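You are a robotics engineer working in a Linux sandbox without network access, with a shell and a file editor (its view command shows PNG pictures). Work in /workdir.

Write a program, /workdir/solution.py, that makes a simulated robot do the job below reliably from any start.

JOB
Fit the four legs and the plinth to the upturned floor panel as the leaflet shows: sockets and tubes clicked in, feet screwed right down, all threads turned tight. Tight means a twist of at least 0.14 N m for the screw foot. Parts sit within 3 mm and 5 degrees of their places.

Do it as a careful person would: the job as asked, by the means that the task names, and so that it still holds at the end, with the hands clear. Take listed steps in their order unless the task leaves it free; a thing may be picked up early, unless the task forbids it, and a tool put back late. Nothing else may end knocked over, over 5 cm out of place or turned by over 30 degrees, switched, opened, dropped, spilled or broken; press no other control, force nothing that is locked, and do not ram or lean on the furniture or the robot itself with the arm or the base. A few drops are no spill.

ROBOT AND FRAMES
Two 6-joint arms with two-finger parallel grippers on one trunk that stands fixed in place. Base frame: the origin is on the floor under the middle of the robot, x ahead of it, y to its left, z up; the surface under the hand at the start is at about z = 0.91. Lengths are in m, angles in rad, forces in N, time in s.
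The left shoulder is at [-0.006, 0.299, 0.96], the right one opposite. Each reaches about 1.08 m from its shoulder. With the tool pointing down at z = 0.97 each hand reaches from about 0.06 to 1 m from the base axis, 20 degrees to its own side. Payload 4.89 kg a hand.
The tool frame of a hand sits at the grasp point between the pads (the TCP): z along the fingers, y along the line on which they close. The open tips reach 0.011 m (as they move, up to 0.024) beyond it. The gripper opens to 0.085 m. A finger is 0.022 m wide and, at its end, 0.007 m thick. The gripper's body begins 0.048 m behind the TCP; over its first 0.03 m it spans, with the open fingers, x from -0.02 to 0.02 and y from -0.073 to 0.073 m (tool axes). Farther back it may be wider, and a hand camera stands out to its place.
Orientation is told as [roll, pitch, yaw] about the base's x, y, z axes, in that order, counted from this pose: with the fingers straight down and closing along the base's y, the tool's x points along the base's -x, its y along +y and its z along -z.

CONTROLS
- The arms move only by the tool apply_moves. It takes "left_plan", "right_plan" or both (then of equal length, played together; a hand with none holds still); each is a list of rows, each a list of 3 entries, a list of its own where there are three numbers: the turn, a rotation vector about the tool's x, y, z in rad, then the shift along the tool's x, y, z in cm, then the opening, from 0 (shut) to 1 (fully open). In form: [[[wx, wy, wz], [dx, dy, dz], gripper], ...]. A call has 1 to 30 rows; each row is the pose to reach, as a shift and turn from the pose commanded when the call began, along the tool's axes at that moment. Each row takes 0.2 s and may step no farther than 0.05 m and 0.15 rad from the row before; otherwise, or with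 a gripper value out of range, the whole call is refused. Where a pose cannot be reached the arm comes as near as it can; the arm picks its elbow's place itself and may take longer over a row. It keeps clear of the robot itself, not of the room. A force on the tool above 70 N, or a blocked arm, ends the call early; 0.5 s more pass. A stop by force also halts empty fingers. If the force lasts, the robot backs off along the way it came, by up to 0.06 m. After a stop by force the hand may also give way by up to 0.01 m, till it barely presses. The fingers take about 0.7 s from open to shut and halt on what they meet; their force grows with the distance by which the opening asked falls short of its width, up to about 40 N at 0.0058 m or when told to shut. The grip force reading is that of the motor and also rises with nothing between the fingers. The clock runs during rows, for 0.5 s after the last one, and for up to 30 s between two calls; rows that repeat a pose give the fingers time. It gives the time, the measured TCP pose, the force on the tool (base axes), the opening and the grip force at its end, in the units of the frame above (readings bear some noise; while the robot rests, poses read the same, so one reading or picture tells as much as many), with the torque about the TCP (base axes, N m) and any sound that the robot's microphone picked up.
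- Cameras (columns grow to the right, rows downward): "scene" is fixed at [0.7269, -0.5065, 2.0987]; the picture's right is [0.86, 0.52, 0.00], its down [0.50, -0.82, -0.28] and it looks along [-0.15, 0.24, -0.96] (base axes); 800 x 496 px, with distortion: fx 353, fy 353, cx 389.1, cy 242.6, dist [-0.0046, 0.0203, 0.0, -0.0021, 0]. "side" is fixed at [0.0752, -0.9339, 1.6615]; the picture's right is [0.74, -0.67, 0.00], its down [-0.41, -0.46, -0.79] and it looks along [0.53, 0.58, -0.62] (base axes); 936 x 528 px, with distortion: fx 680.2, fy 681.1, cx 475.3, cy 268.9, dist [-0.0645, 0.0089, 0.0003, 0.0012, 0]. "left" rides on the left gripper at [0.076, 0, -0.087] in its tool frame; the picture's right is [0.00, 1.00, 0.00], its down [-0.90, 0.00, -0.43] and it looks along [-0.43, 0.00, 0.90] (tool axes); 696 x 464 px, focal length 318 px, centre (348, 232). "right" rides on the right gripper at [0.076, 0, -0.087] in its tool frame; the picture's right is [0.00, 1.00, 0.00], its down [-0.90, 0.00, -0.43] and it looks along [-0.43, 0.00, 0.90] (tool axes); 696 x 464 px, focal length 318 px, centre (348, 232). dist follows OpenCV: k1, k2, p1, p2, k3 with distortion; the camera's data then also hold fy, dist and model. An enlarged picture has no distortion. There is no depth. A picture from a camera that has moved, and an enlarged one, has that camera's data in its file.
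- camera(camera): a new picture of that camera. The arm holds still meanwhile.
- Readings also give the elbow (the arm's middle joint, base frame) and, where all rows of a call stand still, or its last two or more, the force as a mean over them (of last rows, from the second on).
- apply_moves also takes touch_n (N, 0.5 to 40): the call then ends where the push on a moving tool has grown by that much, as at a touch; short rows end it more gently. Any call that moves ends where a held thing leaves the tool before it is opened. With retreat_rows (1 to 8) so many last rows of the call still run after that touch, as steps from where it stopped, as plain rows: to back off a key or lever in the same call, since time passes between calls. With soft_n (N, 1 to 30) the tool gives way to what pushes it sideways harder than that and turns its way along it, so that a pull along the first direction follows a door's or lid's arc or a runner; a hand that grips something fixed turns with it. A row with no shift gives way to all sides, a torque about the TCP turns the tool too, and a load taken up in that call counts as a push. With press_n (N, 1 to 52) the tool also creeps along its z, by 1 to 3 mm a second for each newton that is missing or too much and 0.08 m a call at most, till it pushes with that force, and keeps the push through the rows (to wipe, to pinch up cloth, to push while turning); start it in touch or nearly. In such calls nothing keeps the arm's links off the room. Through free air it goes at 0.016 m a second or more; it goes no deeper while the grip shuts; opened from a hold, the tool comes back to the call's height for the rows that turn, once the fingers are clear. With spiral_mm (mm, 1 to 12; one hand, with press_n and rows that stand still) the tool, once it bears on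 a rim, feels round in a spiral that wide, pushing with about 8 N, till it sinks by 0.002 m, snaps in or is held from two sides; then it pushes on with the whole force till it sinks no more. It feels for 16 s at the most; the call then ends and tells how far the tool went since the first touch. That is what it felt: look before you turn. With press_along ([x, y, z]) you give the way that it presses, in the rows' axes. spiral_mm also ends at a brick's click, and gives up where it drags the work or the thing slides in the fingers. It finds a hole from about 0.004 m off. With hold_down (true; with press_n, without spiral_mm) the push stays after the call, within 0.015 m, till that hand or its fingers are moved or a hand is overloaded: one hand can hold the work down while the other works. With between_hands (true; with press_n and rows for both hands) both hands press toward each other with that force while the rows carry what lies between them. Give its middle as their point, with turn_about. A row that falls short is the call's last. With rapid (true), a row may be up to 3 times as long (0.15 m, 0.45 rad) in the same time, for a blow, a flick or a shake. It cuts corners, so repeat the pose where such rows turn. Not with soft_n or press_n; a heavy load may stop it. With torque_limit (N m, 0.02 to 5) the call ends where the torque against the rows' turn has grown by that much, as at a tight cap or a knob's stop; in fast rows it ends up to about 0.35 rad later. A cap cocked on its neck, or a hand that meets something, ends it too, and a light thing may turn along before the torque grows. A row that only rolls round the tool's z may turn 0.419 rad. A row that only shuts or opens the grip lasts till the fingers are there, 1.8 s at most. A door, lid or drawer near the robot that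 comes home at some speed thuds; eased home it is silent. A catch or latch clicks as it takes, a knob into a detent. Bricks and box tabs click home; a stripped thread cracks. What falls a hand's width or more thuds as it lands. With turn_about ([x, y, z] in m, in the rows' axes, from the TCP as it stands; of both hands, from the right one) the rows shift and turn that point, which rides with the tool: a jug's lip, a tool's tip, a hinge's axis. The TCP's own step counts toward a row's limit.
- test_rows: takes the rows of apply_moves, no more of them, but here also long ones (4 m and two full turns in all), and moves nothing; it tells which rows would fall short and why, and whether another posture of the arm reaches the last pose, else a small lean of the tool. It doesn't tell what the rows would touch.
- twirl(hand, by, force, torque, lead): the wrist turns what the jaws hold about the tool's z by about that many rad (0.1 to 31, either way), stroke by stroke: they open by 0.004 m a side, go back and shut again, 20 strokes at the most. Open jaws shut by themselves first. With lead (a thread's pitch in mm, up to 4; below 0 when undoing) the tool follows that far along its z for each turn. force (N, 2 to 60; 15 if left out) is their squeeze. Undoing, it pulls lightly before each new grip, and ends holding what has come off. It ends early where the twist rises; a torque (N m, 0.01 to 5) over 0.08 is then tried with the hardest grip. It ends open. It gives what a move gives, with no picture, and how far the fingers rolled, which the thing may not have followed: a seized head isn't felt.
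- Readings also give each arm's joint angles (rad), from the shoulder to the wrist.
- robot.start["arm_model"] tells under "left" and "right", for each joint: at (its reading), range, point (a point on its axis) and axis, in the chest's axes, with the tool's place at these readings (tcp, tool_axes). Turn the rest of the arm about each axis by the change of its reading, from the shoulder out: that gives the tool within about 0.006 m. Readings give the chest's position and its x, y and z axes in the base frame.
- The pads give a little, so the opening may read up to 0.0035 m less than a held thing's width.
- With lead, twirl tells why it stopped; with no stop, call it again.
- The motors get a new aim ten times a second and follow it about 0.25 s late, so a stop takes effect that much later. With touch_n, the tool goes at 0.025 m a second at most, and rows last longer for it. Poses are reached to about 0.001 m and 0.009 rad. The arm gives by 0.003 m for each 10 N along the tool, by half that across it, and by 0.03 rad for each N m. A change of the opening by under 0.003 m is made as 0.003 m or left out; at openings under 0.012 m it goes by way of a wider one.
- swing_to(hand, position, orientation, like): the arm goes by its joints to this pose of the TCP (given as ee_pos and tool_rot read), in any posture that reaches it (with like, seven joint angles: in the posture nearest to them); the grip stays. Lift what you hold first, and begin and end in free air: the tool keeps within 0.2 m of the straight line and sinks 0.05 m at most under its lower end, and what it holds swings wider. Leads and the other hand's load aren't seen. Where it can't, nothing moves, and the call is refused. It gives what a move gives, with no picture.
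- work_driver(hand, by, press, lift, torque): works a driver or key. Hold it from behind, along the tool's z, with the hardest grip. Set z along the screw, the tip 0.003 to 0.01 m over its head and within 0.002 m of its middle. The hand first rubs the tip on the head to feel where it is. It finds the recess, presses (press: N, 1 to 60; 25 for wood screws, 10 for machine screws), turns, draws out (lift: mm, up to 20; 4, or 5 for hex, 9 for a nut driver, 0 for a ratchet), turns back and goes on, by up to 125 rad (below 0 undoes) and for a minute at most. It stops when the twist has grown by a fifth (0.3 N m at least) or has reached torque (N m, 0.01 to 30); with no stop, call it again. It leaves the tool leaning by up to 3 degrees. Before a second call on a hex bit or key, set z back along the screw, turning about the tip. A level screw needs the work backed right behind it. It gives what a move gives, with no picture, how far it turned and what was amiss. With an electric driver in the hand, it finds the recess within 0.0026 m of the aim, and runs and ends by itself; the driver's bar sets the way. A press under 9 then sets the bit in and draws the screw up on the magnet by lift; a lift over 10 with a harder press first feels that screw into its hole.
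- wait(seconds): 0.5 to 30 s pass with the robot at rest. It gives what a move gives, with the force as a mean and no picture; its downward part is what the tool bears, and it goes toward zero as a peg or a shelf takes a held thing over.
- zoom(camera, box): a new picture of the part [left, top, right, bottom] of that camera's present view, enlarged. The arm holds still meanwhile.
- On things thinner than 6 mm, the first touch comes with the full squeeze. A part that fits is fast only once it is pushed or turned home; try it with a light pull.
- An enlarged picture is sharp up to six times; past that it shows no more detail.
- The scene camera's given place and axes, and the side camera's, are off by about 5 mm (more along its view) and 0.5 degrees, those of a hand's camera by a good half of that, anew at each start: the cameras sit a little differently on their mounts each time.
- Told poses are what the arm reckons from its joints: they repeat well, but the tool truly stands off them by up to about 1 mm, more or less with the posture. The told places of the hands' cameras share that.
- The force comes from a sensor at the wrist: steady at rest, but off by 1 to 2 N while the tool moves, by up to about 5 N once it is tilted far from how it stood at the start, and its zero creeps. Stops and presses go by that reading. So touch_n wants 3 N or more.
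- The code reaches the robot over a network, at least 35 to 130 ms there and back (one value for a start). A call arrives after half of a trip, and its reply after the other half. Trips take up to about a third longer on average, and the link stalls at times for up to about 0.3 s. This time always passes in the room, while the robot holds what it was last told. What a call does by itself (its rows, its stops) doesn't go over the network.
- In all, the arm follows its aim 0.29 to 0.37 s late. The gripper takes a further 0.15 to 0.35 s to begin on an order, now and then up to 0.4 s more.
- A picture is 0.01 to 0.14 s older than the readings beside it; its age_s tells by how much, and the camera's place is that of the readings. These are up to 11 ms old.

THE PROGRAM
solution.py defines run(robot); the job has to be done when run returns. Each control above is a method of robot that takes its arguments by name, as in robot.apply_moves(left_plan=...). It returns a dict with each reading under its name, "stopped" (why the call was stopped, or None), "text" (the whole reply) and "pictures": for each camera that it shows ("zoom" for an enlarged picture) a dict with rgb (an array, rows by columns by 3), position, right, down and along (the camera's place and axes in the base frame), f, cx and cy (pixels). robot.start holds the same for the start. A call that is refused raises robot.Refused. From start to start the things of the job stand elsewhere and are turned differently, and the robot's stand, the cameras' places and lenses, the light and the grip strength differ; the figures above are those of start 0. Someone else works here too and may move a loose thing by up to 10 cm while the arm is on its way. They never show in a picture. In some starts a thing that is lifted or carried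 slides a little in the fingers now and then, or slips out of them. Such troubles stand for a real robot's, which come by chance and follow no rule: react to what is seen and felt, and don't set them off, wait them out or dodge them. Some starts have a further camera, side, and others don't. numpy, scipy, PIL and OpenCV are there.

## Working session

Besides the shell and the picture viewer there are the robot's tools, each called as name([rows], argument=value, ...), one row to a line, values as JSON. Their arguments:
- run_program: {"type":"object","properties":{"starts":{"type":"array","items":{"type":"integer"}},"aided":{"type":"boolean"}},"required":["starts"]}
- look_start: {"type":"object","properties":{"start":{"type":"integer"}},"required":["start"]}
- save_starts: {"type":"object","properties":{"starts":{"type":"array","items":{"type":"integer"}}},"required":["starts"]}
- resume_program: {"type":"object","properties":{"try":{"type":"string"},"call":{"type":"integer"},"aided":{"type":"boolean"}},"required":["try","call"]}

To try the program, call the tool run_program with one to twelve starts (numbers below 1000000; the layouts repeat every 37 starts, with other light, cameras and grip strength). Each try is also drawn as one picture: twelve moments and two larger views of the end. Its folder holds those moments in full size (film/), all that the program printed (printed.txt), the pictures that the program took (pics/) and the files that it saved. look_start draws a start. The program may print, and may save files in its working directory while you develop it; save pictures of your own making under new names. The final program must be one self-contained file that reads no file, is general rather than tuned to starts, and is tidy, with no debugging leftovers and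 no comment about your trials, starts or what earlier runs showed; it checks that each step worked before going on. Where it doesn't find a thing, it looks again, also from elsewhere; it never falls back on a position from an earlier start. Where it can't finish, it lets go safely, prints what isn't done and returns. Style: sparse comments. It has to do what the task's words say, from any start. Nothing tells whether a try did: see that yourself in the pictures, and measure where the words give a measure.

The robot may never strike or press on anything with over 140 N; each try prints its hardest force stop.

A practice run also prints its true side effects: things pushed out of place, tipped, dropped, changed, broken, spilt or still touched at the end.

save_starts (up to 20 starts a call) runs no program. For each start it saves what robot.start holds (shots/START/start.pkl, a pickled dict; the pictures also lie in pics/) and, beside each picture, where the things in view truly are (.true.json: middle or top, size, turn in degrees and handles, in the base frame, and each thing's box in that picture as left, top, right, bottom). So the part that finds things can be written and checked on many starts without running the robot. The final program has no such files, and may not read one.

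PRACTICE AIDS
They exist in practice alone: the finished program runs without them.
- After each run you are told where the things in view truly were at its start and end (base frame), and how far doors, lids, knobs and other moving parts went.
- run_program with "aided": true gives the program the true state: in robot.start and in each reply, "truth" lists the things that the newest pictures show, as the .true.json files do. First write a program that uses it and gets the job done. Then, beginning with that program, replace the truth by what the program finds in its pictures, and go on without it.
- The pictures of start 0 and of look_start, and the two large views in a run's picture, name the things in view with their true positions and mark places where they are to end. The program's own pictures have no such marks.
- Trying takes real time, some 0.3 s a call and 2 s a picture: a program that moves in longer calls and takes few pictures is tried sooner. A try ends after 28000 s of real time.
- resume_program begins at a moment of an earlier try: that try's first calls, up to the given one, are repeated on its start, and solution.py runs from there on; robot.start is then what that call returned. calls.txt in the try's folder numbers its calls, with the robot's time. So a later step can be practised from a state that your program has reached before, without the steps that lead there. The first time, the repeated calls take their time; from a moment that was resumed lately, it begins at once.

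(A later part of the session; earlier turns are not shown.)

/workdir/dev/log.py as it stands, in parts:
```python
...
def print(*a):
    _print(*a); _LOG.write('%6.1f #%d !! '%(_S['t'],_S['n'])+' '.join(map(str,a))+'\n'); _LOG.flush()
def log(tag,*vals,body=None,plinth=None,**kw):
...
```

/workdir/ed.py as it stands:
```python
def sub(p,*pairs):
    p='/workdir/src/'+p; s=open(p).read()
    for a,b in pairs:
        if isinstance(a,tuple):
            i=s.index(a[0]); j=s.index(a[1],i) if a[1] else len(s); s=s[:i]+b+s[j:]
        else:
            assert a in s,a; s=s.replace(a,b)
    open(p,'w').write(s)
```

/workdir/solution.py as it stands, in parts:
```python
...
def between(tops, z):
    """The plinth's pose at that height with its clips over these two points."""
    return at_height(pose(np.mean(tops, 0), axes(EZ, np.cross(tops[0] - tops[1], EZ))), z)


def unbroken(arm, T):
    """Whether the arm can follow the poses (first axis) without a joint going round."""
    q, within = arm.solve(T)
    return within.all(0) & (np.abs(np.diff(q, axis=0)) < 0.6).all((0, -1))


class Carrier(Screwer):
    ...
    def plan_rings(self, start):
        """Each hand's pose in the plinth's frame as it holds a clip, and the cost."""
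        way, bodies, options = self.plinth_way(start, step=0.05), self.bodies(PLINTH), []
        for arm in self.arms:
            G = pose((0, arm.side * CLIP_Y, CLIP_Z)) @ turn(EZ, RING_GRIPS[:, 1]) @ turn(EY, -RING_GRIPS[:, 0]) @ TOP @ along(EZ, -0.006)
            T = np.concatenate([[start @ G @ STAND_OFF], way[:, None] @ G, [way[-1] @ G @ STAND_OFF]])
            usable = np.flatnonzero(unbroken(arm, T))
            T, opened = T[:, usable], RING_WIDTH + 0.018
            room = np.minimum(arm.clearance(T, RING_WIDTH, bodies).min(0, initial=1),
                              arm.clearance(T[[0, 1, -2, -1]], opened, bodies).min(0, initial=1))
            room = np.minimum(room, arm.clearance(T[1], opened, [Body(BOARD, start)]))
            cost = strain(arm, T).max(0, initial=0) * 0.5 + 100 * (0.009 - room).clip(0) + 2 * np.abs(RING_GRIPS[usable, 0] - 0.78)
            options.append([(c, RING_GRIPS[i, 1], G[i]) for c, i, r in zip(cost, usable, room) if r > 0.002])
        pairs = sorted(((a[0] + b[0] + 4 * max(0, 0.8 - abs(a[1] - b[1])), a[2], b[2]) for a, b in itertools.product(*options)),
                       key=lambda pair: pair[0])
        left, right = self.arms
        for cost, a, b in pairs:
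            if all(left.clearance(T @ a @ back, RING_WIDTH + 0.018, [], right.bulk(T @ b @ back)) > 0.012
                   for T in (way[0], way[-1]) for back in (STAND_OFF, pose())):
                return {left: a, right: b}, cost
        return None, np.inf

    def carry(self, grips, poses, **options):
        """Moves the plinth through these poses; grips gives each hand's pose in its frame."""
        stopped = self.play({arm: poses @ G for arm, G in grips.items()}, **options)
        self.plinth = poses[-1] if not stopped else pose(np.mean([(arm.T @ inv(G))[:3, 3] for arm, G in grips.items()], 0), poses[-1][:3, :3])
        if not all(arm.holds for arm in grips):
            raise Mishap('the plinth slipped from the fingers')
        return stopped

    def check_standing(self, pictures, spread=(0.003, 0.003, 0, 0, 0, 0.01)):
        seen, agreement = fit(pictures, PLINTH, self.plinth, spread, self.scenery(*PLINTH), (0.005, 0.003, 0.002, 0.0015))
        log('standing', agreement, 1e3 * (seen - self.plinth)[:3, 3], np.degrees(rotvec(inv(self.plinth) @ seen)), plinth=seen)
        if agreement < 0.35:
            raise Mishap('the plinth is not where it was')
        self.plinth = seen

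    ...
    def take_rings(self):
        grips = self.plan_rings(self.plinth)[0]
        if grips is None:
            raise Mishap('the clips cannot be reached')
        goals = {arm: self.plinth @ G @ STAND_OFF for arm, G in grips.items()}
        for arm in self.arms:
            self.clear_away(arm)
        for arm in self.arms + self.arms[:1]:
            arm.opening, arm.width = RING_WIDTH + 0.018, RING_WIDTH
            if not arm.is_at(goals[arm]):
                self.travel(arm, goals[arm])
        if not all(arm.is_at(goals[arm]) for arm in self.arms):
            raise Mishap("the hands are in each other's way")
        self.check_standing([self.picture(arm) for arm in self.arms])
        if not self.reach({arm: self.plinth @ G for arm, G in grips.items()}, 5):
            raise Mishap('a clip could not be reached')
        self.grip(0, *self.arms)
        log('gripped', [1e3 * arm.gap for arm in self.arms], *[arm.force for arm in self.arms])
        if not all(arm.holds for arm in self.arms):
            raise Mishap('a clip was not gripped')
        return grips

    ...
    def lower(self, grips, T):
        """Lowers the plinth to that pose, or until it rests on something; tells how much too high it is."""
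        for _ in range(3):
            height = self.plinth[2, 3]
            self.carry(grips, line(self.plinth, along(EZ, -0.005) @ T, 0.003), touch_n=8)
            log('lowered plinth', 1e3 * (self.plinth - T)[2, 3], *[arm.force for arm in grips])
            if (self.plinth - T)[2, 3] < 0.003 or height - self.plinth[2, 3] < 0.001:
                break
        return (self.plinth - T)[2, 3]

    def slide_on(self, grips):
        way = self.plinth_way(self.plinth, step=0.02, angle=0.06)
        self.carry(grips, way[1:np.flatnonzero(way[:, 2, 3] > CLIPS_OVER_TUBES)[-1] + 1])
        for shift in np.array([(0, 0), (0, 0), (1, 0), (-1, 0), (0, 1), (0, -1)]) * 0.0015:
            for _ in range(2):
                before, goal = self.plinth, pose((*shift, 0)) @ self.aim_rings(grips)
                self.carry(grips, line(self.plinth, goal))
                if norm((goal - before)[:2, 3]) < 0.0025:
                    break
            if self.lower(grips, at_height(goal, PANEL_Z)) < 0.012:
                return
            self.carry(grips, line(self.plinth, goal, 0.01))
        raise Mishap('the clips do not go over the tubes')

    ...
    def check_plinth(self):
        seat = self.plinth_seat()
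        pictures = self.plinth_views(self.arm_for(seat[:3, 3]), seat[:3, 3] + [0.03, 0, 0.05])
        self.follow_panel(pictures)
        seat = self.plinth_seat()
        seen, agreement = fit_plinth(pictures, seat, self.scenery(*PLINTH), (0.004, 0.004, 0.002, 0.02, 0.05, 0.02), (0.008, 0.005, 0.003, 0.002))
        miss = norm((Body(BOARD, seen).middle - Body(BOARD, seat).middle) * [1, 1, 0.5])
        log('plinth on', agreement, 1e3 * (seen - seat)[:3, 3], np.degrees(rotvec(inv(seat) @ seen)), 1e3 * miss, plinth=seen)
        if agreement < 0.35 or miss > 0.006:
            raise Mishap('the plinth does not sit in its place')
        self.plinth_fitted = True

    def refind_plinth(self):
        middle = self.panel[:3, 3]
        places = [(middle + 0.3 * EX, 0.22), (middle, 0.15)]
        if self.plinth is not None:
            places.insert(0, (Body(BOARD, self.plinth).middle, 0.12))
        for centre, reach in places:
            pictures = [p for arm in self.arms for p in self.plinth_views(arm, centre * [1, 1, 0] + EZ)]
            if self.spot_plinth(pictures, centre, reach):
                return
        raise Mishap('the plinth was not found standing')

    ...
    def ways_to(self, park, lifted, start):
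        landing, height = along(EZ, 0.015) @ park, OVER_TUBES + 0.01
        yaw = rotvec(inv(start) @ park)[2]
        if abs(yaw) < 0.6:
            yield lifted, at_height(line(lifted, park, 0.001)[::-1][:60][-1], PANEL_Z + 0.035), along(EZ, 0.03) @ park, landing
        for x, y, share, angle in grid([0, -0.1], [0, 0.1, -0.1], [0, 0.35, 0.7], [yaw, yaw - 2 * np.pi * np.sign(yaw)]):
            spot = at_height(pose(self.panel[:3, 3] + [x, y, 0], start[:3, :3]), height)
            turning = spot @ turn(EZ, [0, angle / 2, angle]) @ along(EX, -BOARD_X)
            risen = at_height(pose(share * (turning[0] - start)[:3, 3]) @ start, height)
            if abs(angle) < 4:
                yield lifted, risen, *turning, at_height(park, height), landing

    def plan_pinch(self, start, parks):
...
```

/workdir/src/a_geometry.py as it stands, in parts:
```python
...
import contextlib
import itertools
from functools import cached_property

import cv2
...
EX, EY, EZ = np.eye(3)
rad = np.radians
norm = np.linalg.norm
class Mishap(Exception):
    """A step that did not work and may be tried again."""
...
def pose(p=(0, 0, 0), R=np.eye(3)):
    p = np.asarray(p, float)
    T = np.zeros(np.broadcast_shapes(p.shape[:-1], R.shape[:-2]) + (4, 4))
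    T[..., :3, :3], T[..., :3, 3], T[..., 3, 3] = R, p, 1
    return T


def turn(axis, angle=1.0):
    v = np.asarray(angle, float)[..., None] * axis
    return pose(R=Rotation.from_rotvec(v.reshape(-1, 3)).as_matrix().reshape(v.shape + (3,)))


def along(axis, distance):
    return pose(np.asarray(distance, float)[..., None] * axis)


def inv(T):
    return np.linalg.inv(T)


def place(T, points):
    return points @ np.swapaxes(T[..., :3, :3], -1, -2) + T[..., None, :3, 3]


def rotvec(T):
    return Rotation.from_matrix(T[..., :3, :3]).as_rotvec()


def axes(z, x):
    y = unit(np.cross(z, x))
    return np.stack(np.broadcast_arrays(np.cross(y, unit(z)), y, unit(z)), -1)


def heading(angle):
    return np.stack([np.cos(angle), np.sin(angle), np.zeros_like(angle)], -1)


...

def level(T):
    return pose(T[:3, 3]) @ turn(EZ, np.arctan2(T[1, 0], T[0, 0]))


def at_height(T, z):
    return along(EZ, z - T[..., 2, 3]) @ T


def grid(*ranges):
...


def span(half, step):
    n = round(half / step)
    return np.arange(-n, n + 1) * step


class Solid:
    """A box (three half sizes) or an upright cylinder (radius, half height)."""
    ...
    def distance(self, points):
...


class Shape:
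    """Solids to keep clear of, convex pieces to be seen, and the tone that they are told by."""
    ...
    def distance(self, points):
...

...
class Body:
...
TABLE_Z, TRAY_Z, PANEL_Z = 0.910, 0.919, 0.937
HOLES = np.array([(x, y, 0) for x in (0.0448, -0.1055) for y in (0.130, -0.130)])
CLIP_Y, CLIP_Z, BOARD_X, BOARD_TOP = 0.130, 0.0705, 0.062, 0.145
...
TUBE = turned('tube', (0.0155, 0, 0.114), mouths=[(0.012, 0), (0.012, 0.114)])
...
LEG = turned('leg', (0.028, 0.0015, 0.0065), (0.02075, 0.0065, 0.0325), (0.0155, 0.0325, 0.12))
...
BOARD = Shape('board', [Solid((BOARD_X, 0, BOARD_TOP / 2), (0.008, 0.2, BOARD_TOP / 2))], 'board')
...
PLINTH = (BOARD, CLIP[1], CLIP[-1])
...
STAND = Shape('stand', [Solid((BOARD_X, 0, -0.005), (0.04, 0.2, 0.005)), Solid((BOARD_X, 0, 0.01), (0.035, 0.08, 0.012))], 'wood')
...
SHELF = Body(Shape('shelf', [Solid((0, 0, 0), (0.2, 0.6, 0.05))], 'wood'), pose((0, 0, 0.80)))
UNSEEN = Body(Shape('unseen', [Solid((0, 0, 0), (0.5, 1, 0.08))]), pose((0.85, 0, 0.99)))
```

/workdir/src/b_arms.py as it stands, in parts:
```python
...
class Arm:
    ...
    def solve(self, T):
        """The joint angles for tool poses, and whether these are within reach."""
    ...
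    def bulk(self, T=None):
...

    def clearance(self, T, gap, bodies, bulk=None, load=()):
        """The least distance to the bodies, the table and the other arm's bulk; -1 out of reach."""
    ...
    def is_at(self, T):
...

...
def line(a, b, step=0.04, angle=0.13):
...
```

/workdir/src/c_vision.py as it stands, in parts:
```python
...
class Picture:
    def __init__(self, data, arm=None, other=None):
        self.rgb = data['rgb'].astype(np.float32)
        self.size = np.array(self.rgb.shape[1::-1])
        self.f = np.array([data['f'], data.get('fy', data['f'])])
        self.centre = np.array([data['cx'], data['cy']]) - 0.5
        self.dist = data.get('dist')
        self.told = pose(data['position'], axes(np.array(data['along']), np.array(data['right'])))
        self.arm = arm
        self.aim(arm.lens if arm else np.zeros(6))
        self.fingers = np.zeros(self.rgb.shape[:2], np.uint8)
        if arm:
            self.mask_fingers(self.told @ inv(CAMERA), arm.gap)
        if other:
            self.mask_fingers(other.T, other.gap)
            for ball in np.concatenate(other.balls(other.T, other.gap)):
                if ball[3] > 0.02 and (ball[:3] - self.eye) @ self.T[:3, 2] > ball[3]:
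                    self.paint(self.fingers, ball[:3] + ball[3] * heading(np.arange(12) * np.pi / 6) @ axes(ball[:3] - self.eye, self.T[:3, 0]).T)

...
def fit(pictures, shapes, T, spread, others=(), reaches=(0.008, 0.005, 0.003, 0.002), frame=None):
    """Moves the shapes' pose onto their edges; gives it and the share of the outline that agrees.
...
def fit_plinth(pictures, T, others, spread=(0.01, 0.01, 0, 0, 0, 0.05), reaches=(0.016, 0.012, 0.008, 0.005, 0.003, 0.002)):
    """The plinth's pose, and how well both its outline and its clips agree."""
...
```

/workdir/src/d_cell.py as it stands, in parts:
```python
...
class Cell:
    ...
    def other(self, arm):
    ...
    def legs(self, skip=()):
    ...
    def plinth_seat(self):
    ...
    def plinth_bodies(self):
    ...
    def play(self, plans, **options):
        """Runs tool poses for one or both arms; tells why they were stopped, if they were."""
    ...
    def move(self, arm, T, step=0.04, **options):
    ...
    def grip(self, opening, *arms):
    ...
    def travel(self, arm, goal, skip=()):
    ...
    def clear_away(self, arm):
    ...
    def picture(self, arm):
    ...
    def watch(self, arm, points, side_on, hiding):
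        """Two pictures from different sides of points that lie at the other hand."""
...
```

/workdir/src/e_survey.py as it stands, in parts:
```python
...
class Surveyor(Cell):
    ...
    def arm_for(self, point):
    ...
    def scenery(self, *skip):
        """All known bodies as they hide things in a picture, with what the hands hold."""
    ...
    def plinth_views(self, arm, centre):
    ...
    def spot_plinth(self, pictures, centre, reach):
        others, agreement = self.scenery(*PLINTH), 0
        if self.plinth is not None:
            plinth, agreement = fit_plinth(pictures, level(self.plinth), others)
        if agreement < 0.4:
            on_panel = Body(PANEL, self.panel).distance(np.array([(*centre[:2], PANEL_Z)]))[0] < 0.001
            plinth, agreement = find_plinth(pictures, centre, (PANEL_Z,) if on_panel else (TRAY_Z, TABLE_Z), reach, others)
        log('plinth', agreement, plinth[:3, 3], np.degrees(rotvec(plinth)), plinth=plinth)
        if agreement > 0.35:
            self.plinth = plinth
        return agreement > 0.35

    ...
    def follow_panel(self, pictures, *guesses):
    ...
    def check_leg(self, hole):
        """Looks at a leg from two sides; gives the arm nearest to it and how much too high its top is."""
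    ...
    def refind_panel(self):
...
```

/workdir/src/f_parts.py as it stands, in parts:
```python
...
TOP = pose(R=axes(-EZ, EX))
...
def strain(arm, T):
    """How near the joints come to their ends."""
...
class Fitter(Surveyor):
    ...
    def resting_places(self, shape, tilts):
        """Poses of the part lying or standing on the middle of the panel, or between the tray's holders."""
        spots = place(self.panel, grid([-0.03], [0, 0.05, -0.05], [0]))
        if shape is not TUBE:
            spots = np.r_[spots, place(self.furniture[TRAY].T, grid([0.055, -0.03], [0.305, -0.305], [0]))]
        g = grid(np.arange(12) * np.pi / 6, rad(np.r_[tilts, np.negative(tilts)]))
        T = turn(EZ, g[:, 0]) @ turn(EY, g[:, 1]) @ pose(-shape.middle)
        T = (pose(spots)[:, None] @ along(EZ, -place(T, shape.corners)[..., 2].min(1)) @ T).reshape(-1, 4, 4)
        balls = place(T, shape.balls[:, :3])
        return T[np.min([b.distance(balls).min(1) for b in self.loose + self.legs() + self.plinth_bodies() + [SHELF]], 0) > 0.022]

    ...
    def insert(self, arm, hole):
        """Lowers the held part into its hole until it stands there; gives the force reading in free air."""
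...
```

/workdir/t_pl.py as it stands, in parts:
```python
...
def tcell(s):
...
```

View /workdir/pics/m.png

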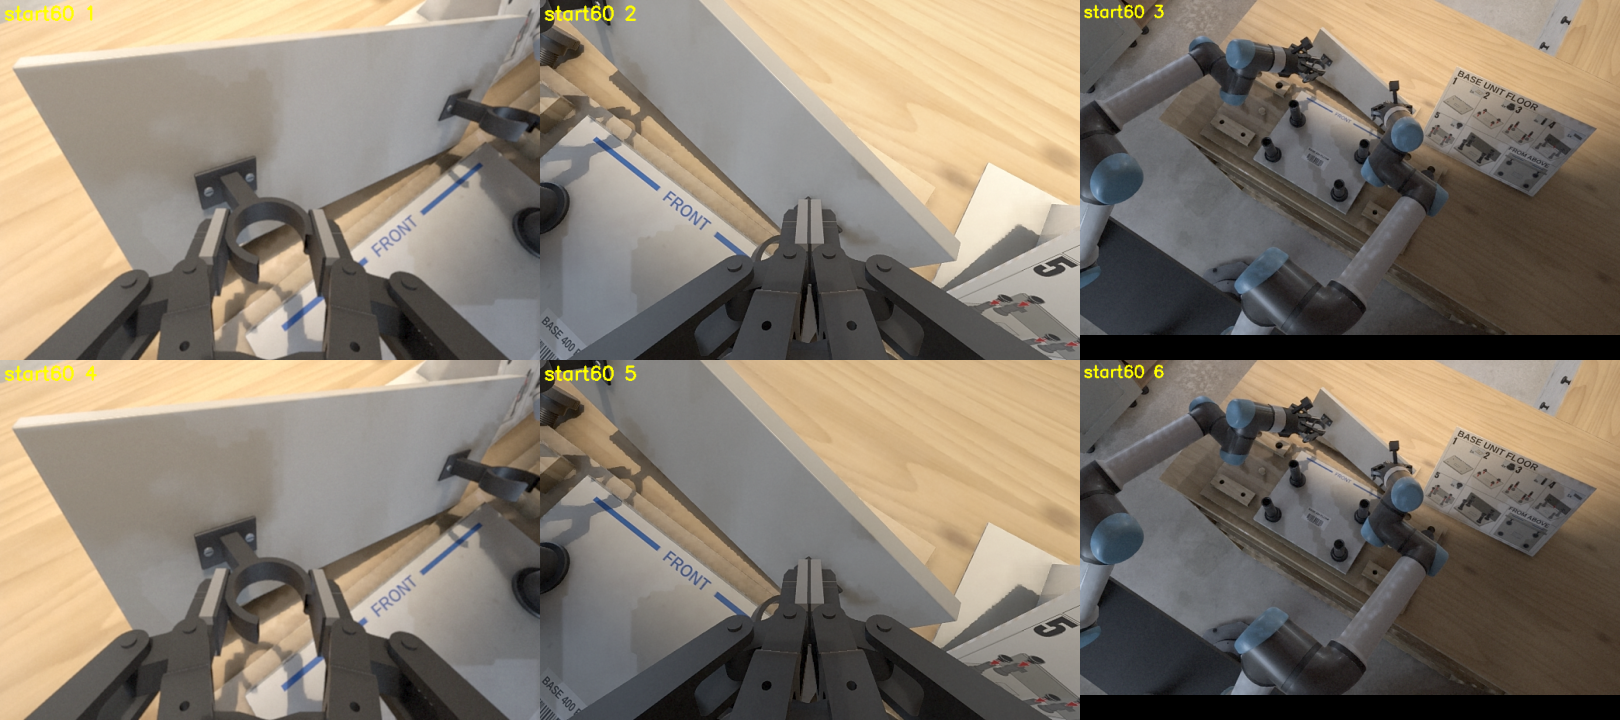

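```bash
cd /workdir && cat > src/h_plinth.py <<'E'

# ---------------------------------------------------------------- the plinth

RING_WIDTH, BOARD_WIDTH = 0.0415, 0.016
RING_GRIPS = grid(rad([36, 42, 48, 54, 60, 70]), rad(np.arange(-36, 37, 6)))
PINCHES = grid(rad([0, 10, -10, 20, -20, 35, -35, 45, -45, 54, -54]), rad([90, -90]))
OVER_TUBES = PANEL_Z + LEG.height + 0.016
CLIPS_OVER_TUBES = OVER_TUBES - CLIP_Z + 0.006
STAND_OFF = along(EZ, -0.05)
PLINTH_BALLS = np.concatenate([shape.balls for shape in PLINTH])

# grips: each hand's pose in the plinth's frame. stops: the plinth's poses as the open hands see it,
# as it is gripped, lifted, risen and so on to above the goal, and the goal.
Carriage = namedtuple('Carriage', 'cost grips width opening stops')


def through(stops, step=0.04, angle=0.13):
    return np.concatenate([stops[:1]] + [line(a, b, step, angle) for a, b in zip(stops, stops[1:])])


def between(tops, z):
    """The plinth's pose at that height with its clips over these two points."""
    return at_height(pose(np.mean(tops, 0), axes(EZ, np.cross(tops[0] - tops[1], EZ))), z)


def unbroken(arm, T):
    """Whether the arm can follow the poses (first axis) without a joint going round."""
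    q, within = arm.solve(T)
    return within.all(0) & (np.abs(np.diff(q, axis=0)) < 0.6).all((0, -1))


def plinth_room(T, bodies):
    balls = place(T, PLINTH_BALLS[:, :3])
    return np.min([(b.distance(balls) - PLINTH_BALLS[:, 3]).min(-1) for b in bodies], 0)


class Planner(Screwer):
    """Plans to carry the plinth by its clips with both hands, or by its top edge with one."""

    def ways(self, hook, start, goal):
        level, turn_by = upright(start), rotvec(inv(upright(start)) @ goal)[2]
        for height, share in grid([PANEL_Z + 0.035, CLIPS_OVER_TUBES + 0.006, OVER_TUBES + 0.01], [0, 0.35, 0.7]):
            turnings = [[at_height(goal, height)]] if abs(turn_by) < 2 else []
            if abs(turn_by) > 0.6 and height > OVER_TUBES:
                for x, y, angle in grid([0, -0.1], [0, 0.1, -0.1], [turn_by, turn_by - 2 * np.pi * np.sign(turn_by)]):
                    spot = at_height(pose(self.panel[:3, 3] + [x, y, 0], level[:3, :3]), height)
                    turnings += [[*spot @ turn(EZ, [0, angle / 2, angle]) @ along(EX, -BOARD_X), at_height(goal, height)]] * (abs(angle) < 4)
            for turning in turnings:
                risen = at_height(pose(share * (turning[0] - level)[:3, 3]) @ level, height)
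                yield np.array([hook, start, along(EZ, 0.045) @ start, risen, *turning, goal])

    def is_clear(self, stops):
        """Whether the plinth itself touches nothing between going straight up and straight down."""
        way = through(stops[2:-1], 0.025)
        way = way[norm(way[:, :2] - stops[1][:2], axis=(1, 2)) > 0.001]
        return (plinth_room(way, self.bodies(PLINTH + (STAND,))) > 0.006).all()

    def grip_costs(self, arm, G, stops, width, opening, board):
        """The cost of taking the plinth through the stops with each of the grips."""
        T = through(stops)[:, None] @ G
        T, costs = np.concatenate([T[:1] @ STAND_OFF, T, T[-1:] @ STAND_OFF]), np.full(len(G), np.inf)
        usable = np.flatnonzero(unbroken(arm, T))
        if len(usable):
            T, bodies = T[:, usable], self.bodies(PLINTH)
            room = np.min([arm.clearance(T, width, bodies).min(0), arm.clearance(T[:2], opening, bodies + [Body(BOARD, board)]).min(0),
                           arm.clearance(T[-2:], opening, bodies).min(0)], 0)
            costs[usable] = np.where(room > 0.002, 0.5 * strain(arm, T).max(0) + 100 * (0.009 - room).clip(0), np.inf)
        return costs

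    def ring_carriages(self, start, goal):
        lean, yaw = RING_GRIPS.T
        left, right = self.arms
        G = {arm: pose((0, arm.side * CLIP_Y, CLIP_Z)) @ turn(EZ, yaw) @ turn(EY, -lean) @ TOP @ along(EZ, -0.006) for arm in self.arms}
        if not all(arm.solve(np.array([start, goal])[:, None] @ G[arm])[1].all(0).any() for arm in self.arms):
            return
        opening = RING_WIDTH + 0.018
        for stops in filter(self.is_clear, self.ways(start, start, goal)):
            a, b = (self.grip_costs(arm, G[arm], stops, RING_WIDTH, opening, start) + 2 * np.abs(lean - 0.78) for arm in self.arms)
            costs = a[:, None] + b + 4 * (0.8 - np.abs(yaw[:, None] - yaw)).clip(0)
            for i, k in zip(*np.unravel_index(np.argsort(costs, None)[:np.isfinite(costs).sum()], costs.shape)):
                if all(left.clearance(T @ G[left][i] @ back, opening, [], right.bulk(T @ G[right][k] @ back)) > 0.012
                       for T in (start, goal) for back in (STAND_OFF, pose())):
                    yield Carriage(costs[i, k], {left: G[left][i], right: G[right][k]}, RING_WIDTH, opening, stops)
                    break

    def pinch_carriages(self, start, goal):
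        """A standing board that is too far off is first tipped towards the robot by the open hand."""
        tilt, side = PINCHES.T
        top, toward = along(EX, BOARD_X) @ along(EZ, BOARD_TOP), np.sign(start[0, 0])
        hinge = along(EX, BOARD_X - toward * BOARD_WIDTH / 2)
        G = top @ along(EZ, 0.009 * np.abs(tilt) - 0.016) @ turn(EX, tilt) @ TOP @ turn(EZ, side) @ along(EZ, -0.005)
        for tip, arm in itertools.product(rad([0, 14, 21, 28] if start[2, 2] > 0.99 else [0]), self.arms):
            tipped, opening = start @ hinge @ turn(EY, -toward * tip) @ inv(hinge), BOARD_WIDTH + 0.028 + 0.03 * tip
            hook = pose(((start - tipped) @ top)[:3, 3]) @ tipped
            if arm.solve(np.array([hook, goal])[:, None] @ G)[1].all(0).any():
                for stops in self.ways(hook, tipped, goal):
                    costs = self.grip_costs(arm, G, stops, BOARD_WIDTH, opening, start) + np.abs(tilt) + 4 * tip
                    if costs.min() < np.inf and self.is_clear(stops):
                        yield Carriage(costs.min(), {arm: G[costs.argmin()]}, BOARD_WIDTH, opening, stops)

    def plan_move(self, start, goal):
        for carriages in (self.ring_carriages, self.pinch_carriages):
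            found = list(itertools.islice(carriages(start, goal), 3))
            if found:
                return min(found, key=lambda c: c.cost + 0.01 * len(through(c.stops)))
        return None

    def plan_carriage(self):
        """A way to the plinth's seat, or else to a nearer place on the panel, best one that leads on to the seat."""
        seat = self.plinth_seat()
        direct = self.plan_move(self.plinth, seat)
        if direct:
            return direct
        g = np.r_[grid([-0.06, 0.07], [0, 0.1, -0.1], [0]), grid([0.016, 0.165], [0, 0.05, -0.05, 0.09, -0.09], [np.pi])]
        parks = self.panel @ pose(g * [1, 1, 0]) @ turn(EZ, g[:, 2])
        nearer = None
        for park in parks[plinth_room(parks, self.legs() + self.loose + [SHELF]) > 0.008]:
            first = self.plan_move(self.plinth, park)
            if first and self.plan_move(park, seat):
                return first
            if first and not nearer and Body(BOARD, park).middle[0] < Body(BOARD, self.plinth).middle[0] - 0.05:
                nearer = first
        if not nearer:
            raise Mishap('the plinth cannot be taken as it is')
        return nearer


class Carrier(Planner):
    """Carries the plinth and slides its clips down over the front tubes."""

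    def carry(self, grips, poses, **options):
        """Moves the plinth through these poses; tells whether it got to the end without losing a hand."""
        stopped = self.play({arm: poses @ G for arm, G in grips.items()}, **options)
        self.plinth = poses[-1]
        if stopped:
            reckoned = np.mean([arm.T @ inv(G) for arm, G in grips.items()], 0)
            self.plinth = pose(reckoned[:3, 3], poses[norm(poses - reckoned, axis=(1, 2)).argmin(), :3, :3])
        lost = [arm for arm in grips if not arm.holds]
        if len(lost) == len(grips):
            raise Mishap('the plinth slipped from the fingers')
        if lost:
            self.catch(grips, lost[0])
        return not stopped and not lost

    def convey(self, grips, stops, step=0.02):
        way = through([self.plinth, *stops], step, 0.07)[1:]
        for _ in range(3):
            if self.carry(grips, way):
                return
            way = way[norm(way - self.plinth, axis=(1, 2)).argmin():]
        raise Mishap('the plinth cannot be carried on')

    def catch(self, grips, arm):
        """Takes a lost clip again and swivels the plinth back in the other hand."""
        holder, carried = self.other(arm), self.plinth
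        self.plinth, swivel = None, holder.T @ along(EZ, 0.006)
        self.grip(RING_WIDTH + 0.02, arm)
        self.move(arm, along(EZ, 0.02) @ arm.T @ STAND_OFF, 0.02)
        pictures = [self.picture(hand) for hand in self.arms]
        seen, agreement = max((fit(pictures, PLINTH, swivel @ turn(EY, angle) @ inv(swivel) @ carried, (0.004, 0.001, 0.004, 0.02, 0.1, 0.02),
                                   self.scenery(), (0.012, 0.008, 0.005, 0.003, 0.002), swivel) for angle in span(1.0, 0.08)), key=lambda f: f[1])
        log('swung', agreement, np.degrees(rotvec(inv(swivel) @ seen @ inv(carried) @ swivel)), plinth=seen)
        if agreement < 0.3:
            raise Mishap('the plinth slipped from one hand')
        self.plinth = seen
        back = swivel @ line(inv(swivel) @ seen @ inv(carried) @ swivel, pose(), 0.01, 0.03) @ inv(swivel) @ carried
        G = grips[arm] @ along(EZ, 0.006) @ turn(EY, span(0.5, 0.1)) @ along(EZ, -0.006)
        costs = self.grip_costs(arm, G, np.array([seen, *back]), RING_WIDTH, arm.opening, seen) + 3 * np.abs(span(0.5, 0.1))
        log('regrip', costs)
        if costs.min() == np.inf:
            raise Mishap('a lost clip cannot be reached')
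        grips[arm] = G[costs.argmin()]
        self.travel(arm, seen @ grips[arm] @ STAND_OFF)
        self.check_standing([self.picture(hand) for hand in self.arms], (0.003, 0.003, 0.003, 0.02, 0.02, 0.02))
        if not self.reach({arm: self.plinth @ grips[arm]}, 5):
            raise Mishap('a lost clip could not be reached')
        self.grip(0, arm)
        log('regripped', 1e3 * arm.gap, arm.force)
        if not arm.holds:
            raise Mishap('a lost clip was not gripped')
        self.play({arm: back @ grips[arm]})
        log('swung back', arm.force, holder.force)
        self.plinth = carried

    def check_standing(self, pictures, spread):
        seen, agreement = fit(pictures, PLINTH, self.plinth, spread, self.scenery(*PLINTH), (0.005, 0.003, 0.002, 0.0015))
        log('standing', agreement, 1e3 * (seen - self.plinth)[:3, 3], np.degrees(rotvec(inv(self.plinth) @ seen)), plinth=seen)
        if agreement < 0.35:
            raise Mishap('the plinth is not where it was')
        self.plinth = seen

    def measure_front_legs(self):
        tops = []
        for hole in (0, 1):
            self.check_leg(hole)
            tops.append(self.seat(TUBE, hole)[:3, 3])
        self.panel = between(tops, PANEL_Z) @ along(EX, -HOLES[0, 0])

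    def take_plinth(self, plan):
        """Grips the plinth; gives the plan's stops for where it was seen last."""
        arms, planned, stops = list(plan.grips), self.plinth, plan.stops.copy()
        goals = {arm: stops[0] @ G @ STAND_OFF for arm, G in plan.grips.items()}
        for arm in self.arms:
            self.clear_away(arm)
        for arm in arms + arms[:1]:
            arm.opening, arm.width = plan.opening, plan.width
            if not arm.is_at(goals[arm]):
                self.travel(arm, goals[arm])
        if not all(arm.is_at(goals[arm]) for arm in arms):
            raise Mishap("the hands are in each other's way")
        self.check_standing([self.picture(arm) for arm in arms], (0.003, 0.003, 0, 0, 0, 0.01) if arms[1:] else (0.002, 0.002, 0, 0, 0, 0.003))
        stops[:4] = self.plinth @ inv(planned) @ stops[:4]
        if not self.reach({arm: stops[0] @ G for arm, G in plan.grips.items()}, 5):
            raise Mishap('the plinth could not be reached')
        self.play({arm: line(stops[0], stops[1], 0.003) @ G for arm, G in plan.grips.items()})
        self.grip(0, *arms)
        log('gripped', [1e3 * arm.gap for arm in arms], *[arm.force for arm in arms])
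        if not all(arm.holds for arm in arms):
            raise Mishap('the plinth was not gripped')
        self.plinth = stops[1]
        return stops

    def clip_views(self, grips):
        """For each clip, pictures of it over its tube: from the hand that holds it, or else from the free hand."""
        if len(grips) == 2:
            return [[self.picture(arm)] for arm in self.arms]
        points = np.array([0.12, 0.14])[:, None, None] * EZ + 0.018 * heading(np.arange(6) * np.pi / 3)
        return [self.watch(self.other(*grips), place(self.panel, HOLES[hole] + points.reshape(-1, 3)), -self.panel[:3, 0], self.plinth_bodies()[:1])
                for hole in (0, 1)]

    def aim_clips(self, grips):
        """Sees how the plinth hangs in the hands, and gives its pose over the tubes."""
        views = self.clip_views(grips)
        if len(grips) == 2:
            frame, spread = self.plinth @ along(EZ, CLIP_Z), (0.002, 0.001, 0.0005, 0.004, 0.08, 0.012)
            guesses = [along(EX, (a + b) / 2) @ turn(EZ, (a - b) / (2 * CLIP_Y)) for a, b in grid(span(0.004, 0.004), span(0.004, 0.004))]
        else:
            frame, spread = self.plinth @ pose((BOARD_X, 0, BOARD_TOP - 0.015)), (0.001, 0.004, 0.004, 0.04, 0.02, 0.01)
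            guesses = [along(EZ, drop) @ turn(EX, roll) for drop, roll in grid([0, -0.008], span(0.12, 0.06))]
        seen, agreement = max((fit(sum(views, []), PLINTH, frame @ guess @ inv(frame) @ self.plinth, spread, self.legs(), (0.006, 0.004, 0.002, 0.0015), frame)
                               for guess in guesses), key=lambda f: f[1])
        log('hangs', agreement, 1e3 * ((seen - self.plinth) @ [0, 0, CLIP_Z, 1])[:3], np.degrees(rotvec(inv(self.plinth) @ seen)), plinth=seen)
        if agreement > 0.3:
            grips.update({arm: inv(seen) @ self.plinth @ G for arm, G in grips.items()})
            self.plinth = seen
        tops = []
        for hole, pictures in enumerate(views):
            leg = self.panel @ pose(HOLES[hole])
            top, agreement = fit(pictures, [LEG], leg, (0.003, 0.003, 0, 0, 0, 0), self.plinth_bodies(), (0.007, 0.005, 0.003, 0.002, 0.001))
            log('top', agreement, 1e3 * (top - leg)[:2, 3])
            tops.append((top if agreement > 0.4 else leg)[:3, 3])
        return between(tops, CLIPS_OVER_TUBES)

    def lower(self, grips, T, force=8):
        """Lowers the plinth to that pose, or until it rests on something; tells how much too high it is."""
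        for _ in range(3):
            height = self.plinth[2, 3]
            self.carry(grips, line(self.plinth, along(EZ, -0.005) @ T, 0.003), touch_n=force)
            log('lowered plinth', 1e3 * (self.plinth - T)[2, 3], *[arm.force for arm in grips], *[arm.torque for arm in grips])
            if (self.plinth - T)[2, 3] < 0.003 or height - self.plinth[2, 3] < 0.001:
                break
        return (self.plinth - T)[2, 3]

    def slide_on(self, grips):
        for shift in np.array([(0, 0), (0, 0), (1, 0), (-1, 0), (0, 1), (0, -1)]) * 0.0015:
            for _ in range(2):
                goal = pose((*shift, 0)) @ self.aim_clips(grips)
                before = self.plinth
                self.convey(grips, [goal])
                if norm((goal - before)[:2, 3]) < 0.0025 * (3 - len(grips)):
                    break
            if self.lower(grips, at_height(goal, PANEL_Z), 4 * len(grips)) < 0.012:
                return
            self.convey(grips, [goal], 0.01)
        raise Mishap('the clips do not go over the tubes')

    def stand_down(self, grips, T):
        self.convey(grips, [along(EZ, 0.012) @ T])
        self.lower(grips, T)
        self.plinth = at_height(self.plinth, T[2, 3])

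    def release(self, grips):
        for arm in grips:
            arm.opening = arm.width + 0.02
        self.play({arm: [arm.T] for arm in grips})
        self.play({arm: line(arm.T, arm.T @ STAND_OFF, 0.02) for arm in grips})

    def move_plinth(self, plan, onto_tubes):
        stops, grips = self.take_plinth(plan), plan.grips
        try:
            self.convey(grips, stops[2:3], 0.008)
            self.convey(grips, stops[3:-1])
            if not onto_tubes:
                return self.stand_down(grips, stops[-1])
            self.slide_on(grips)
        except Mishap:
            holders = [arm for arm in grips if arm.holds]
            if len(holders) == len(grips):
                self.convey(grips, stops[2:np.abs(stops - self.plinth)[2:-1].max((1, 2)).argmin() + 3][::-1])
                self.stand_down(grips, stops[1])
            elif holders:
                self.move(holders[0], at_height(holders[0].T, TRAY_Z + CLIP_Z), 0.004, touch_n=8)
            raise
        finally:
            self.release(grips)

    def check_plinth(self):
        self.refind_panel()
        seat = self.plinth_seat()
        pictures = self.plinth_views(self.arm_for(seat[:3, 3]), Body(BOARD, seat).middle - [0.03, 0, 0.02])
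        self.follow_panel(pictures)
        seat = self.plinth_seat()
        seen, agreement = fit_plinth(pictures, seat, self.scenery(*PLINTH), (0.004, 0.004, 0.002, 0.02, 0.05, 0.02), (0.008, 0.005, 0.003, 0.002))
        miss = norm((Body(BOARD, seen).middle - Body(BOARD, seat).middle) * [1, 1, 0.5])
        log('plinth on', agreement, 1e3 * (seen - seat)[:3, 3], np.degrees(rotvec(inv(seat) @ seen)), 1e3 * miss, plinth=seen)
        if agreement < 0.35 or miss > 0.006:
            raise Mishap('the plinth does not sit in its place')
        self.plinth_fitted = True

    def refind_plinth(self):
        middle = self.panel[:3, 3]
        places = [(middle + 0.3 * EX, 0.22), (middle, 0.15)]
        if self.plinth is not None:
            places.insert(0, (Body(BOARD, self.plinth).middle, 0.12))
        for centre, reach in places:
            pictures = [p for arm in self.arms for p in self.plinth_views(arm, centre * [1, 1, 0] + EZ)]
            if self.spot_plinth(pictures, centre, reach):
                return
        raise Mishap('the plinth was not found standing')

    def advance_plinth(self):
        self.refind_panel()
        self.refind_plinth()
        self.measure_front_legs()
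        plan = self.plan_carriage()
        onto_tubes = np.allclose(plan.stops[-1], self.plinth_seat())
        log('carriage', plan.cost, *[a.name for a in plan.grips], [np.degrees(np.arccos(-G[2, 2] * 0.99999)) for G in plan.grips.values()], onto_tubes=onto_tubes)
        self.move_plinth(plan, onto_tubes)
        if onto_tubes:
            self.check_plinth()
E
python3 - <<'E'
from ed import sub
sub('a_geometry.py',("import itertools\n","import itertools\nfrom collections import namedtuple\n"),
(("def level(T):","def at_height"),""),
("UNSEEN = Body(Shape('unseen', [Solid((0, 0, 0), (0.5, 1, 0.08))]), pose((0.85, 0, 0.99)))\n",
 """UNSEEN = Body(Shape('unseen', [Solid((0, 0, 0), (0.5, 1, 0.08))]), pose((0.85, 0, 0.99)))


def upright(T):
    \"\"\"The plinth's pose when it is swung upright about its clips.\"\"\"
    return pose((T @ along(EZ, CLIP_Z))[:3, 3] - CLIP_Z * EZ, axes(EZ, np.cross(T[:3, 1], EZ)))
"""))
sub('e_survey.py',("level(self.plinth)","upright(self.plinth)"))
sub('c_vision.py',("if ball[3] > 0.02 and","if ball[3] > 0.0105 and"))
E
cat > t_pl3.py <<'E'
from t_pl import *
import time,sys
for s in map(int,sys.argv[1:]):
    j,_,_=tcell(s)
    for k in range(4):
        t=time.time()
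        try: p=j.plan_carriage()
        except Mishap as m: print(s,m,round(time.time()-t,1)); break
        tl=[(a.name[0],round(np.degrees(np.arccos(-G[2,2]*.99999))),round(np.degrees(np.arctan2(G[1,2],G[0,2])))) for a,G in p.grips.items()]
        print(s,Body(BOARD,j.plinth).middle.round(2),'%.1fs c%.1f'%(time.time()-t,p.cost),tl,'tip',round(np.degrees(norm(rotvec(inv(j.plinth)@p.stops[1])))),len(p.stops),'h%.3f'%p.stops[3][2,3],(inv(j.panel)@p.stops[-1])[:2,3].round(3),flush=True)
        if np.allclose(p.stops[-1],j.plinth_seat()): break
        j.plinth=p.stops[-1]
E
export OMP_NUM_THREADS=1; python3 t_pl3.py 3 6 7 8 10 25 28 29 > /tmp/a.txt 2>&1 & python3 t_pl3.py 0 1 2 4 5 9 11 12 13 14 15 16 17 18 19 20 21 22 23 24 26 27 31 32 33 34 35 36 > /tmp/b.txt 2>&1; wait; cat /tmp/a.txt /tmp/b.txt
```

```text
Traceback (most recent call last):
  File "/workdir/t_pl3.py", line 7, in <module>
    try: p=j.plan_carriage()
           ~~~~~~~~~~~~~~~^^
  File "/workdir/src/h_plinth.py", line 111, in plan_carriage
    direct = self.plan_move(self.plinth, seat)
  File "/workdir/src/h_plinth.py", line 103, in plan_move
    found = list(itertools.islice(carriages(start, goal), 3))
  File "/workdir/src/h_plinth.py", line 96, in pinch_carriages
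    for stops in self.ways(hook, tipped, goal):
                 ~~~~~~~~~^^^^^^^^^^^^^^^^^^^^
  File "/workdir/src/h_plinth.py", line 47, in ways
    turnings += [[*spot @ turn(EZ, [0, angle / 2, angle]) @ along(EX, -BOARD_X), at_height(goal, height)]] * (abs(angle) < 4)
                ~~~~~~~~~~~~~~~~~~~~~~~~~~~~~~~~~~~~~~~~~~~~~~~~~~~~~~~~~~~~~~~~~~~~~~~~~~~~~~~~~~~~~~~~~~~^~~~~~~~~~~~~~~~~~
TypeError: can't multiply sequence by non-int of type 'numpy.bool'
0 [ 0.89 -0.02  0.99] 0.4s c1.3 [('l', 42, -36), ('r', 42, 36)] tip 0 6 h1.014 [0.045 0.   ]
1 [0.94 0.05 0.99] 0.4s c1.4 [('l', 42, -36), ('r', 42, 36)] tip 0 6 h1.014 [0.045 0.   ]
2 [ 1.   -0.04  0.99] 0.4s c1.2 [('l', 42, -36), ('r', 42, 36)] tip 0 6 h1.014 [0.045 0.   ]
4 [ 0.87 -0.01  0.99] 0.5s c1.4 [('l', 42, -36), ('r', 42, 36)] tip 0 6 h1.014 [0.045 0.   ]
5 [ 0.93 -0.15  0.99] 0.4s c1.4 [('l', 42, -36), ('r', 42, 36)] tip 0 6 h1.014 [0.045 0.   ]
9 [ 0.92 -0.06  0.99] 0.5s c1.3 [('l', 42, -36), ('r', 42, 36)] tip 0 6 h1.014 [0.045 0.   ]
11 [ 1.05 -0.05  0.99] 0.2s c1.2 [('l', 42, -36), ('r', 42, 36)] tip 0 6 h1.014 [0.045 0.   ]
12 [ 0.87 -0.08  0.99] 0.4s c1.3 [('l', 42, -36), ('r', 42, 36)] tip 0 6 h1.014 [0.045 0.   ]
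13 [ 0.98 -0.01  0.99] 0.3s c1.3 [('l', 42, -36), ('r', 42, 36)] tip 0 6 h1.014 [0.045 0.   ]
14 [0.93 0.06 0.99] 0.5s c1.5 [('l', 42, -36), ('r', 36, 36)] tip 0 6 h1.014 [0.045 0.   ]
15 [1.02 0.   0.99] 0.3s c1.3 [('l', 42, -36), ('r', 42, 36)] tip 0 6 h1.014 [0.045 0.   ]
16 [ 0.95 -0.1   0.99] 0.3s c1.3 [('l', 42, -36), ('r', 42, 36)] tip 0 6 h1.014 [0.045 0.   ]
17 [1.04 0.04 0.99] 0.3s c1.6 [('l', 42, -36), ('r', 42, 36)] tip 0 6 h1.014 [0.045 0.   ]
18 [0.89 0.02 0.99] 0.4s c1.4 [('l', 42, -36), ('r', 42, 36)] tip 0 6 h1.014 [0.045 0.   ]
19 [ 0.93 -0.07  0.99] 0.4s c1.3 [('l', 42, -36), ('r', 42, 36)] tip 0 6 h1.014 [0.045 0.   ]
20 [ 1.04 -0.11  0.99] 0.1s c1.5 [('l', 42, -36), ('r', 42, 36)] tip 0 6 h1.014 [0.045 0.   ]
21 [ 0.95 -0.01  0.99] 0.5s c1.3 [('l', 42, -36), ('r', 42, 36)] tip 0 6 h1.014 [0.045 0.   ]
22 [ 0.95 -0.01  0.99] 0.3s c1.5 [('l', 42, -36), ('r', 42, 36)] tip 0 6 h1.014 [0.045 0.   ]
23 [ 1.04 -0.15  0.99] 0.1s c1.3 [('l', 42, -36), ('r', 42, 36)] tip 0 6 h1.014 [0.045 0.   ]
24 [0.95 0.05 0.99] 0.3s c1.6 [('l', 36, 36), ('r', 42, -6)] tip 0 6 h1.014 [0.045 0.   ]
26 [ 1.05 -0.05  0.99] 0.2s c1.2 [('l', 42, -36), ('r', 42, 36)] tip 0 6 h1.014 [0.045 0.   ]
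27 [ 0.9  -0.03  0.99] 0.4s c1.4 [('l', 42, -36), ('r', 42, 36)] tip 0 6 h1.014 [0.045 0.   ]
31 [0.93 0.06 0.99] 0.4s c1.3 [('l', 42, -36), ('r', 42, 36)] tip 0 6 h1.014 [0.045 0.   ]
32 [ 0.9  -0.04  0.99] 0.3s c1.3 [('l', 42, -36), ('r', 42, 36)] tip 0 6 h1.014 [0.045 0.   ]
33 [ 0.98 -0.02  0.99] 0.3s c1.2 [('l', 42, -36), ('r', 42, 36)] tip 0 6 h1.014 [0.045 0.   ]
34 [ 1.05 -0.04  0.99] 0.2s c1.2 [('l', 42, -36), ('r', 42, 36)] tip 0 6 h1.014 [0.045 0.   ]
35 [ 0.98 -0.04  0.99] 0.4s c1.3 [('l', 42, -36), ('r', 42, 36)] tip 0 6 h1.014 [0.045 0.   ]
36 [0.91 0.02 0.99] 0.4s c1.3 [('l', 42, -36), ('r', 42, 36)] tip 0 6 h1.014 [0.045 0.   ]
```

```bash
cd /workdir && python3 - <<'E'
from ed import sub
sub('h_plinth.py',("""                    turnings += [[*spot @ turn(EZ, [0, angle / 2, angle]) @ along(EX, -BOARD_X), at_height(goal, height)]] * (abs(angle) < 4)
""","""                    if abs(angle) < 4:
                        turnings.append([*spot @ turn(EZ, [0, angle / 2, angle]) @ along(EX, -BOARD_X), at_height(goal, height)])
"""))
E
export OMP_NUM_THREADS=1; python3 t_pl3.py 3 6 7 8 > /tmp/a.txt 2>&1 & python3 t_pl3.py 10 25 28 29 > /tmp/b.txt 2>&1; wait; cat /tmp/a.txt /tmp/b.txt
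```

```text
3 [0.84 0.1  0.99] 1.5s c0.4 [('l', 20, 90)] tip 0 6 h1.083 [0.016 0.05 ]
3 [0.6  0.03 1.01] 0.4s c0.6 [('r', 20, 90)] tip 0 9 h1.083 [0.045 0.   ]
6 [0.9  0.02 0.99] 0.7s c1.3 [('r', 45, -90)] tip 0 6 h1.083 [0.016 0.05 ]
6 [0.59 0.05 1.01] 0.0s c0.7 [('l', 20, -90)] tip 0 9 h1.083 [0.045 0.   ]
7 [0.83 0.09 0.99] 0.2s c1.7 [('l', 20, -90)] tip 14 9 h1.083 [0.045 0.   ]
8 [0.95 0.03 0.98] 0.4s c2.1 [('l', 45, 90)] tip 14 6 h1.083 [0.016 0.05 ]
8 [0.59 0.05 1.01] 0.0s c0.7 [('l', 20, -90)] tip 0 9 h1.083 [0.045 0.   ]
10 [0.89 0.01 0.99] 4.8s c1.0 [('r', 45, -90)] tip 0 6 h1.083 [0.016 0.05 ]
10 the plinth cannot be taken as it is 5.1
25 [0.89 0.16 0.99] 4.7s c1.1 [('l', 45, 90)] tip 0 6 h1.083 [0.016 0.05 ]
25 the plinth cannot be taken as it is 5.3
28 [ 1.01 -0.13  0.99] 0.7s c3.3 [('r', 45, -90)] tip 28 6 h0.972 [0.165 0.   ]
28 the plinth cannot be taken as it is 2.0
29 [0.93 0.07 0.99] 1.0s c3.0 [('r', 20, 90)] tip 28 6 h1.083 [0.045 0.   ]
```

```bash
cd /workdir && python3 - <<'E'
from ed import sub
sub('h_plinth.py',("grid([-0.06, 0.07], [0, 0.1, -0.1], [0])","grid([-0.066], [0.1, -0.1, 0.06, -0.06], [0, 0.15, -0.15])"),
("if start[2, 2] > 0.99 else [0]","if start[0, 0] < -0.8 and start[2, 2] > 0.99 else [0]"),
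("""        top, toward = along(EX, BOARD_X) @ along(EZ, BOARD_TOP), np.sign(start[0, 0])
        hinge = along(EX, BOARD_X - toward * BOARD_WIDTH / 2)
""","""        top, hinge = pose((BOARD_X, 0, BOARD_TOP)), along(EX, BOARD_X + BOARD_WIDTH / 2)
"""),("turn(EY, -toward * tip)","turn(EY, tip)"),
('A standing board that is too far off is first tipped towards the robot by the open hand.','A board that faces the robot from too far off is first tipped towards it by the open hand.'))
E
export OMP_NUM_THREADS=1; python3 t_pl3.py 3 6 7 8 > /tmp/a.txt 2>&1 & python3 t_pl3.py 10 25 28 29 > /tmp/b.txt 2>&1; wait; cat /tmp/a.txt /tmp/b.txt
```

```text
3 [0.84 0.1  0.99] 0.6s c0.5 [('l', 20, 90)] tip 0 9 h1.083 [-0.066  0.1  ]
3 [0.64 0.08 1.01] 0.2s c1.6 [('l', 42, -36), ('r', 42, 36)] tip 0 6 h1.083 [0.045 0.   ]
6 [0.9  0.02 0.99] 0.5s c1.7 [('l', 20, 90)] tip 14 9 h1.083 [-0.066  0.1  ]
6 [0.64 0.1  1.01] 0.2s c1.5 [('l', 48, 12), ('r', 36, -36)] tip 0 6 h1.083 [0.045 0.   ]
7 [0.83 0.09 0.99] 0.2s c1.7 [('l', 20, -90)] tip 14 9 h1.083 [0.045 0.   ]
8 [0.95 0.03 0.98] 0.4s c2.5 [('l', 20, 90)] tip 21 9 h1.083 [-0.066  0.1  ]
8 [0.64 0.1  1.01] 0.2s c1.5 [('l', 48, 12), ('r', 36, -36)] tip 0 6 h1.083 [0.045 0.   ]
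10 [0.89 0.01 0.99] 0.5s c1.8 [('l', 10, 90)] tip 14 9 h1.083 [-0.066  0.1  ]
10 [0.68 0.1  1.01] 0.2s c1.6 [('l', 42, -36), ('r', 42, 36)] tip 0 6 h1.083 [0.045 0.   ]
25 [0.89 0.16 0.99] 0.4s c1.7 [('l', 20, 90)] tip 14 9 h1.083 [-0.066  0.1  ]
25 [0.67 0.09 1.01] 0.2s c1.6 [('l', 42, -36), ('r', 42, 36)] tip 0 6 h1.083 [0.045 0.   ]
28 [ 1.01 -0.13  0.99] 0.9s c3.3 [('r', 45, -90)] tip 28 6 h0.972 [0.165 0.   ]
28 the plinth cannot be taken as it is 3.8
29 the plinth cannot be taken as it is 4.9
```

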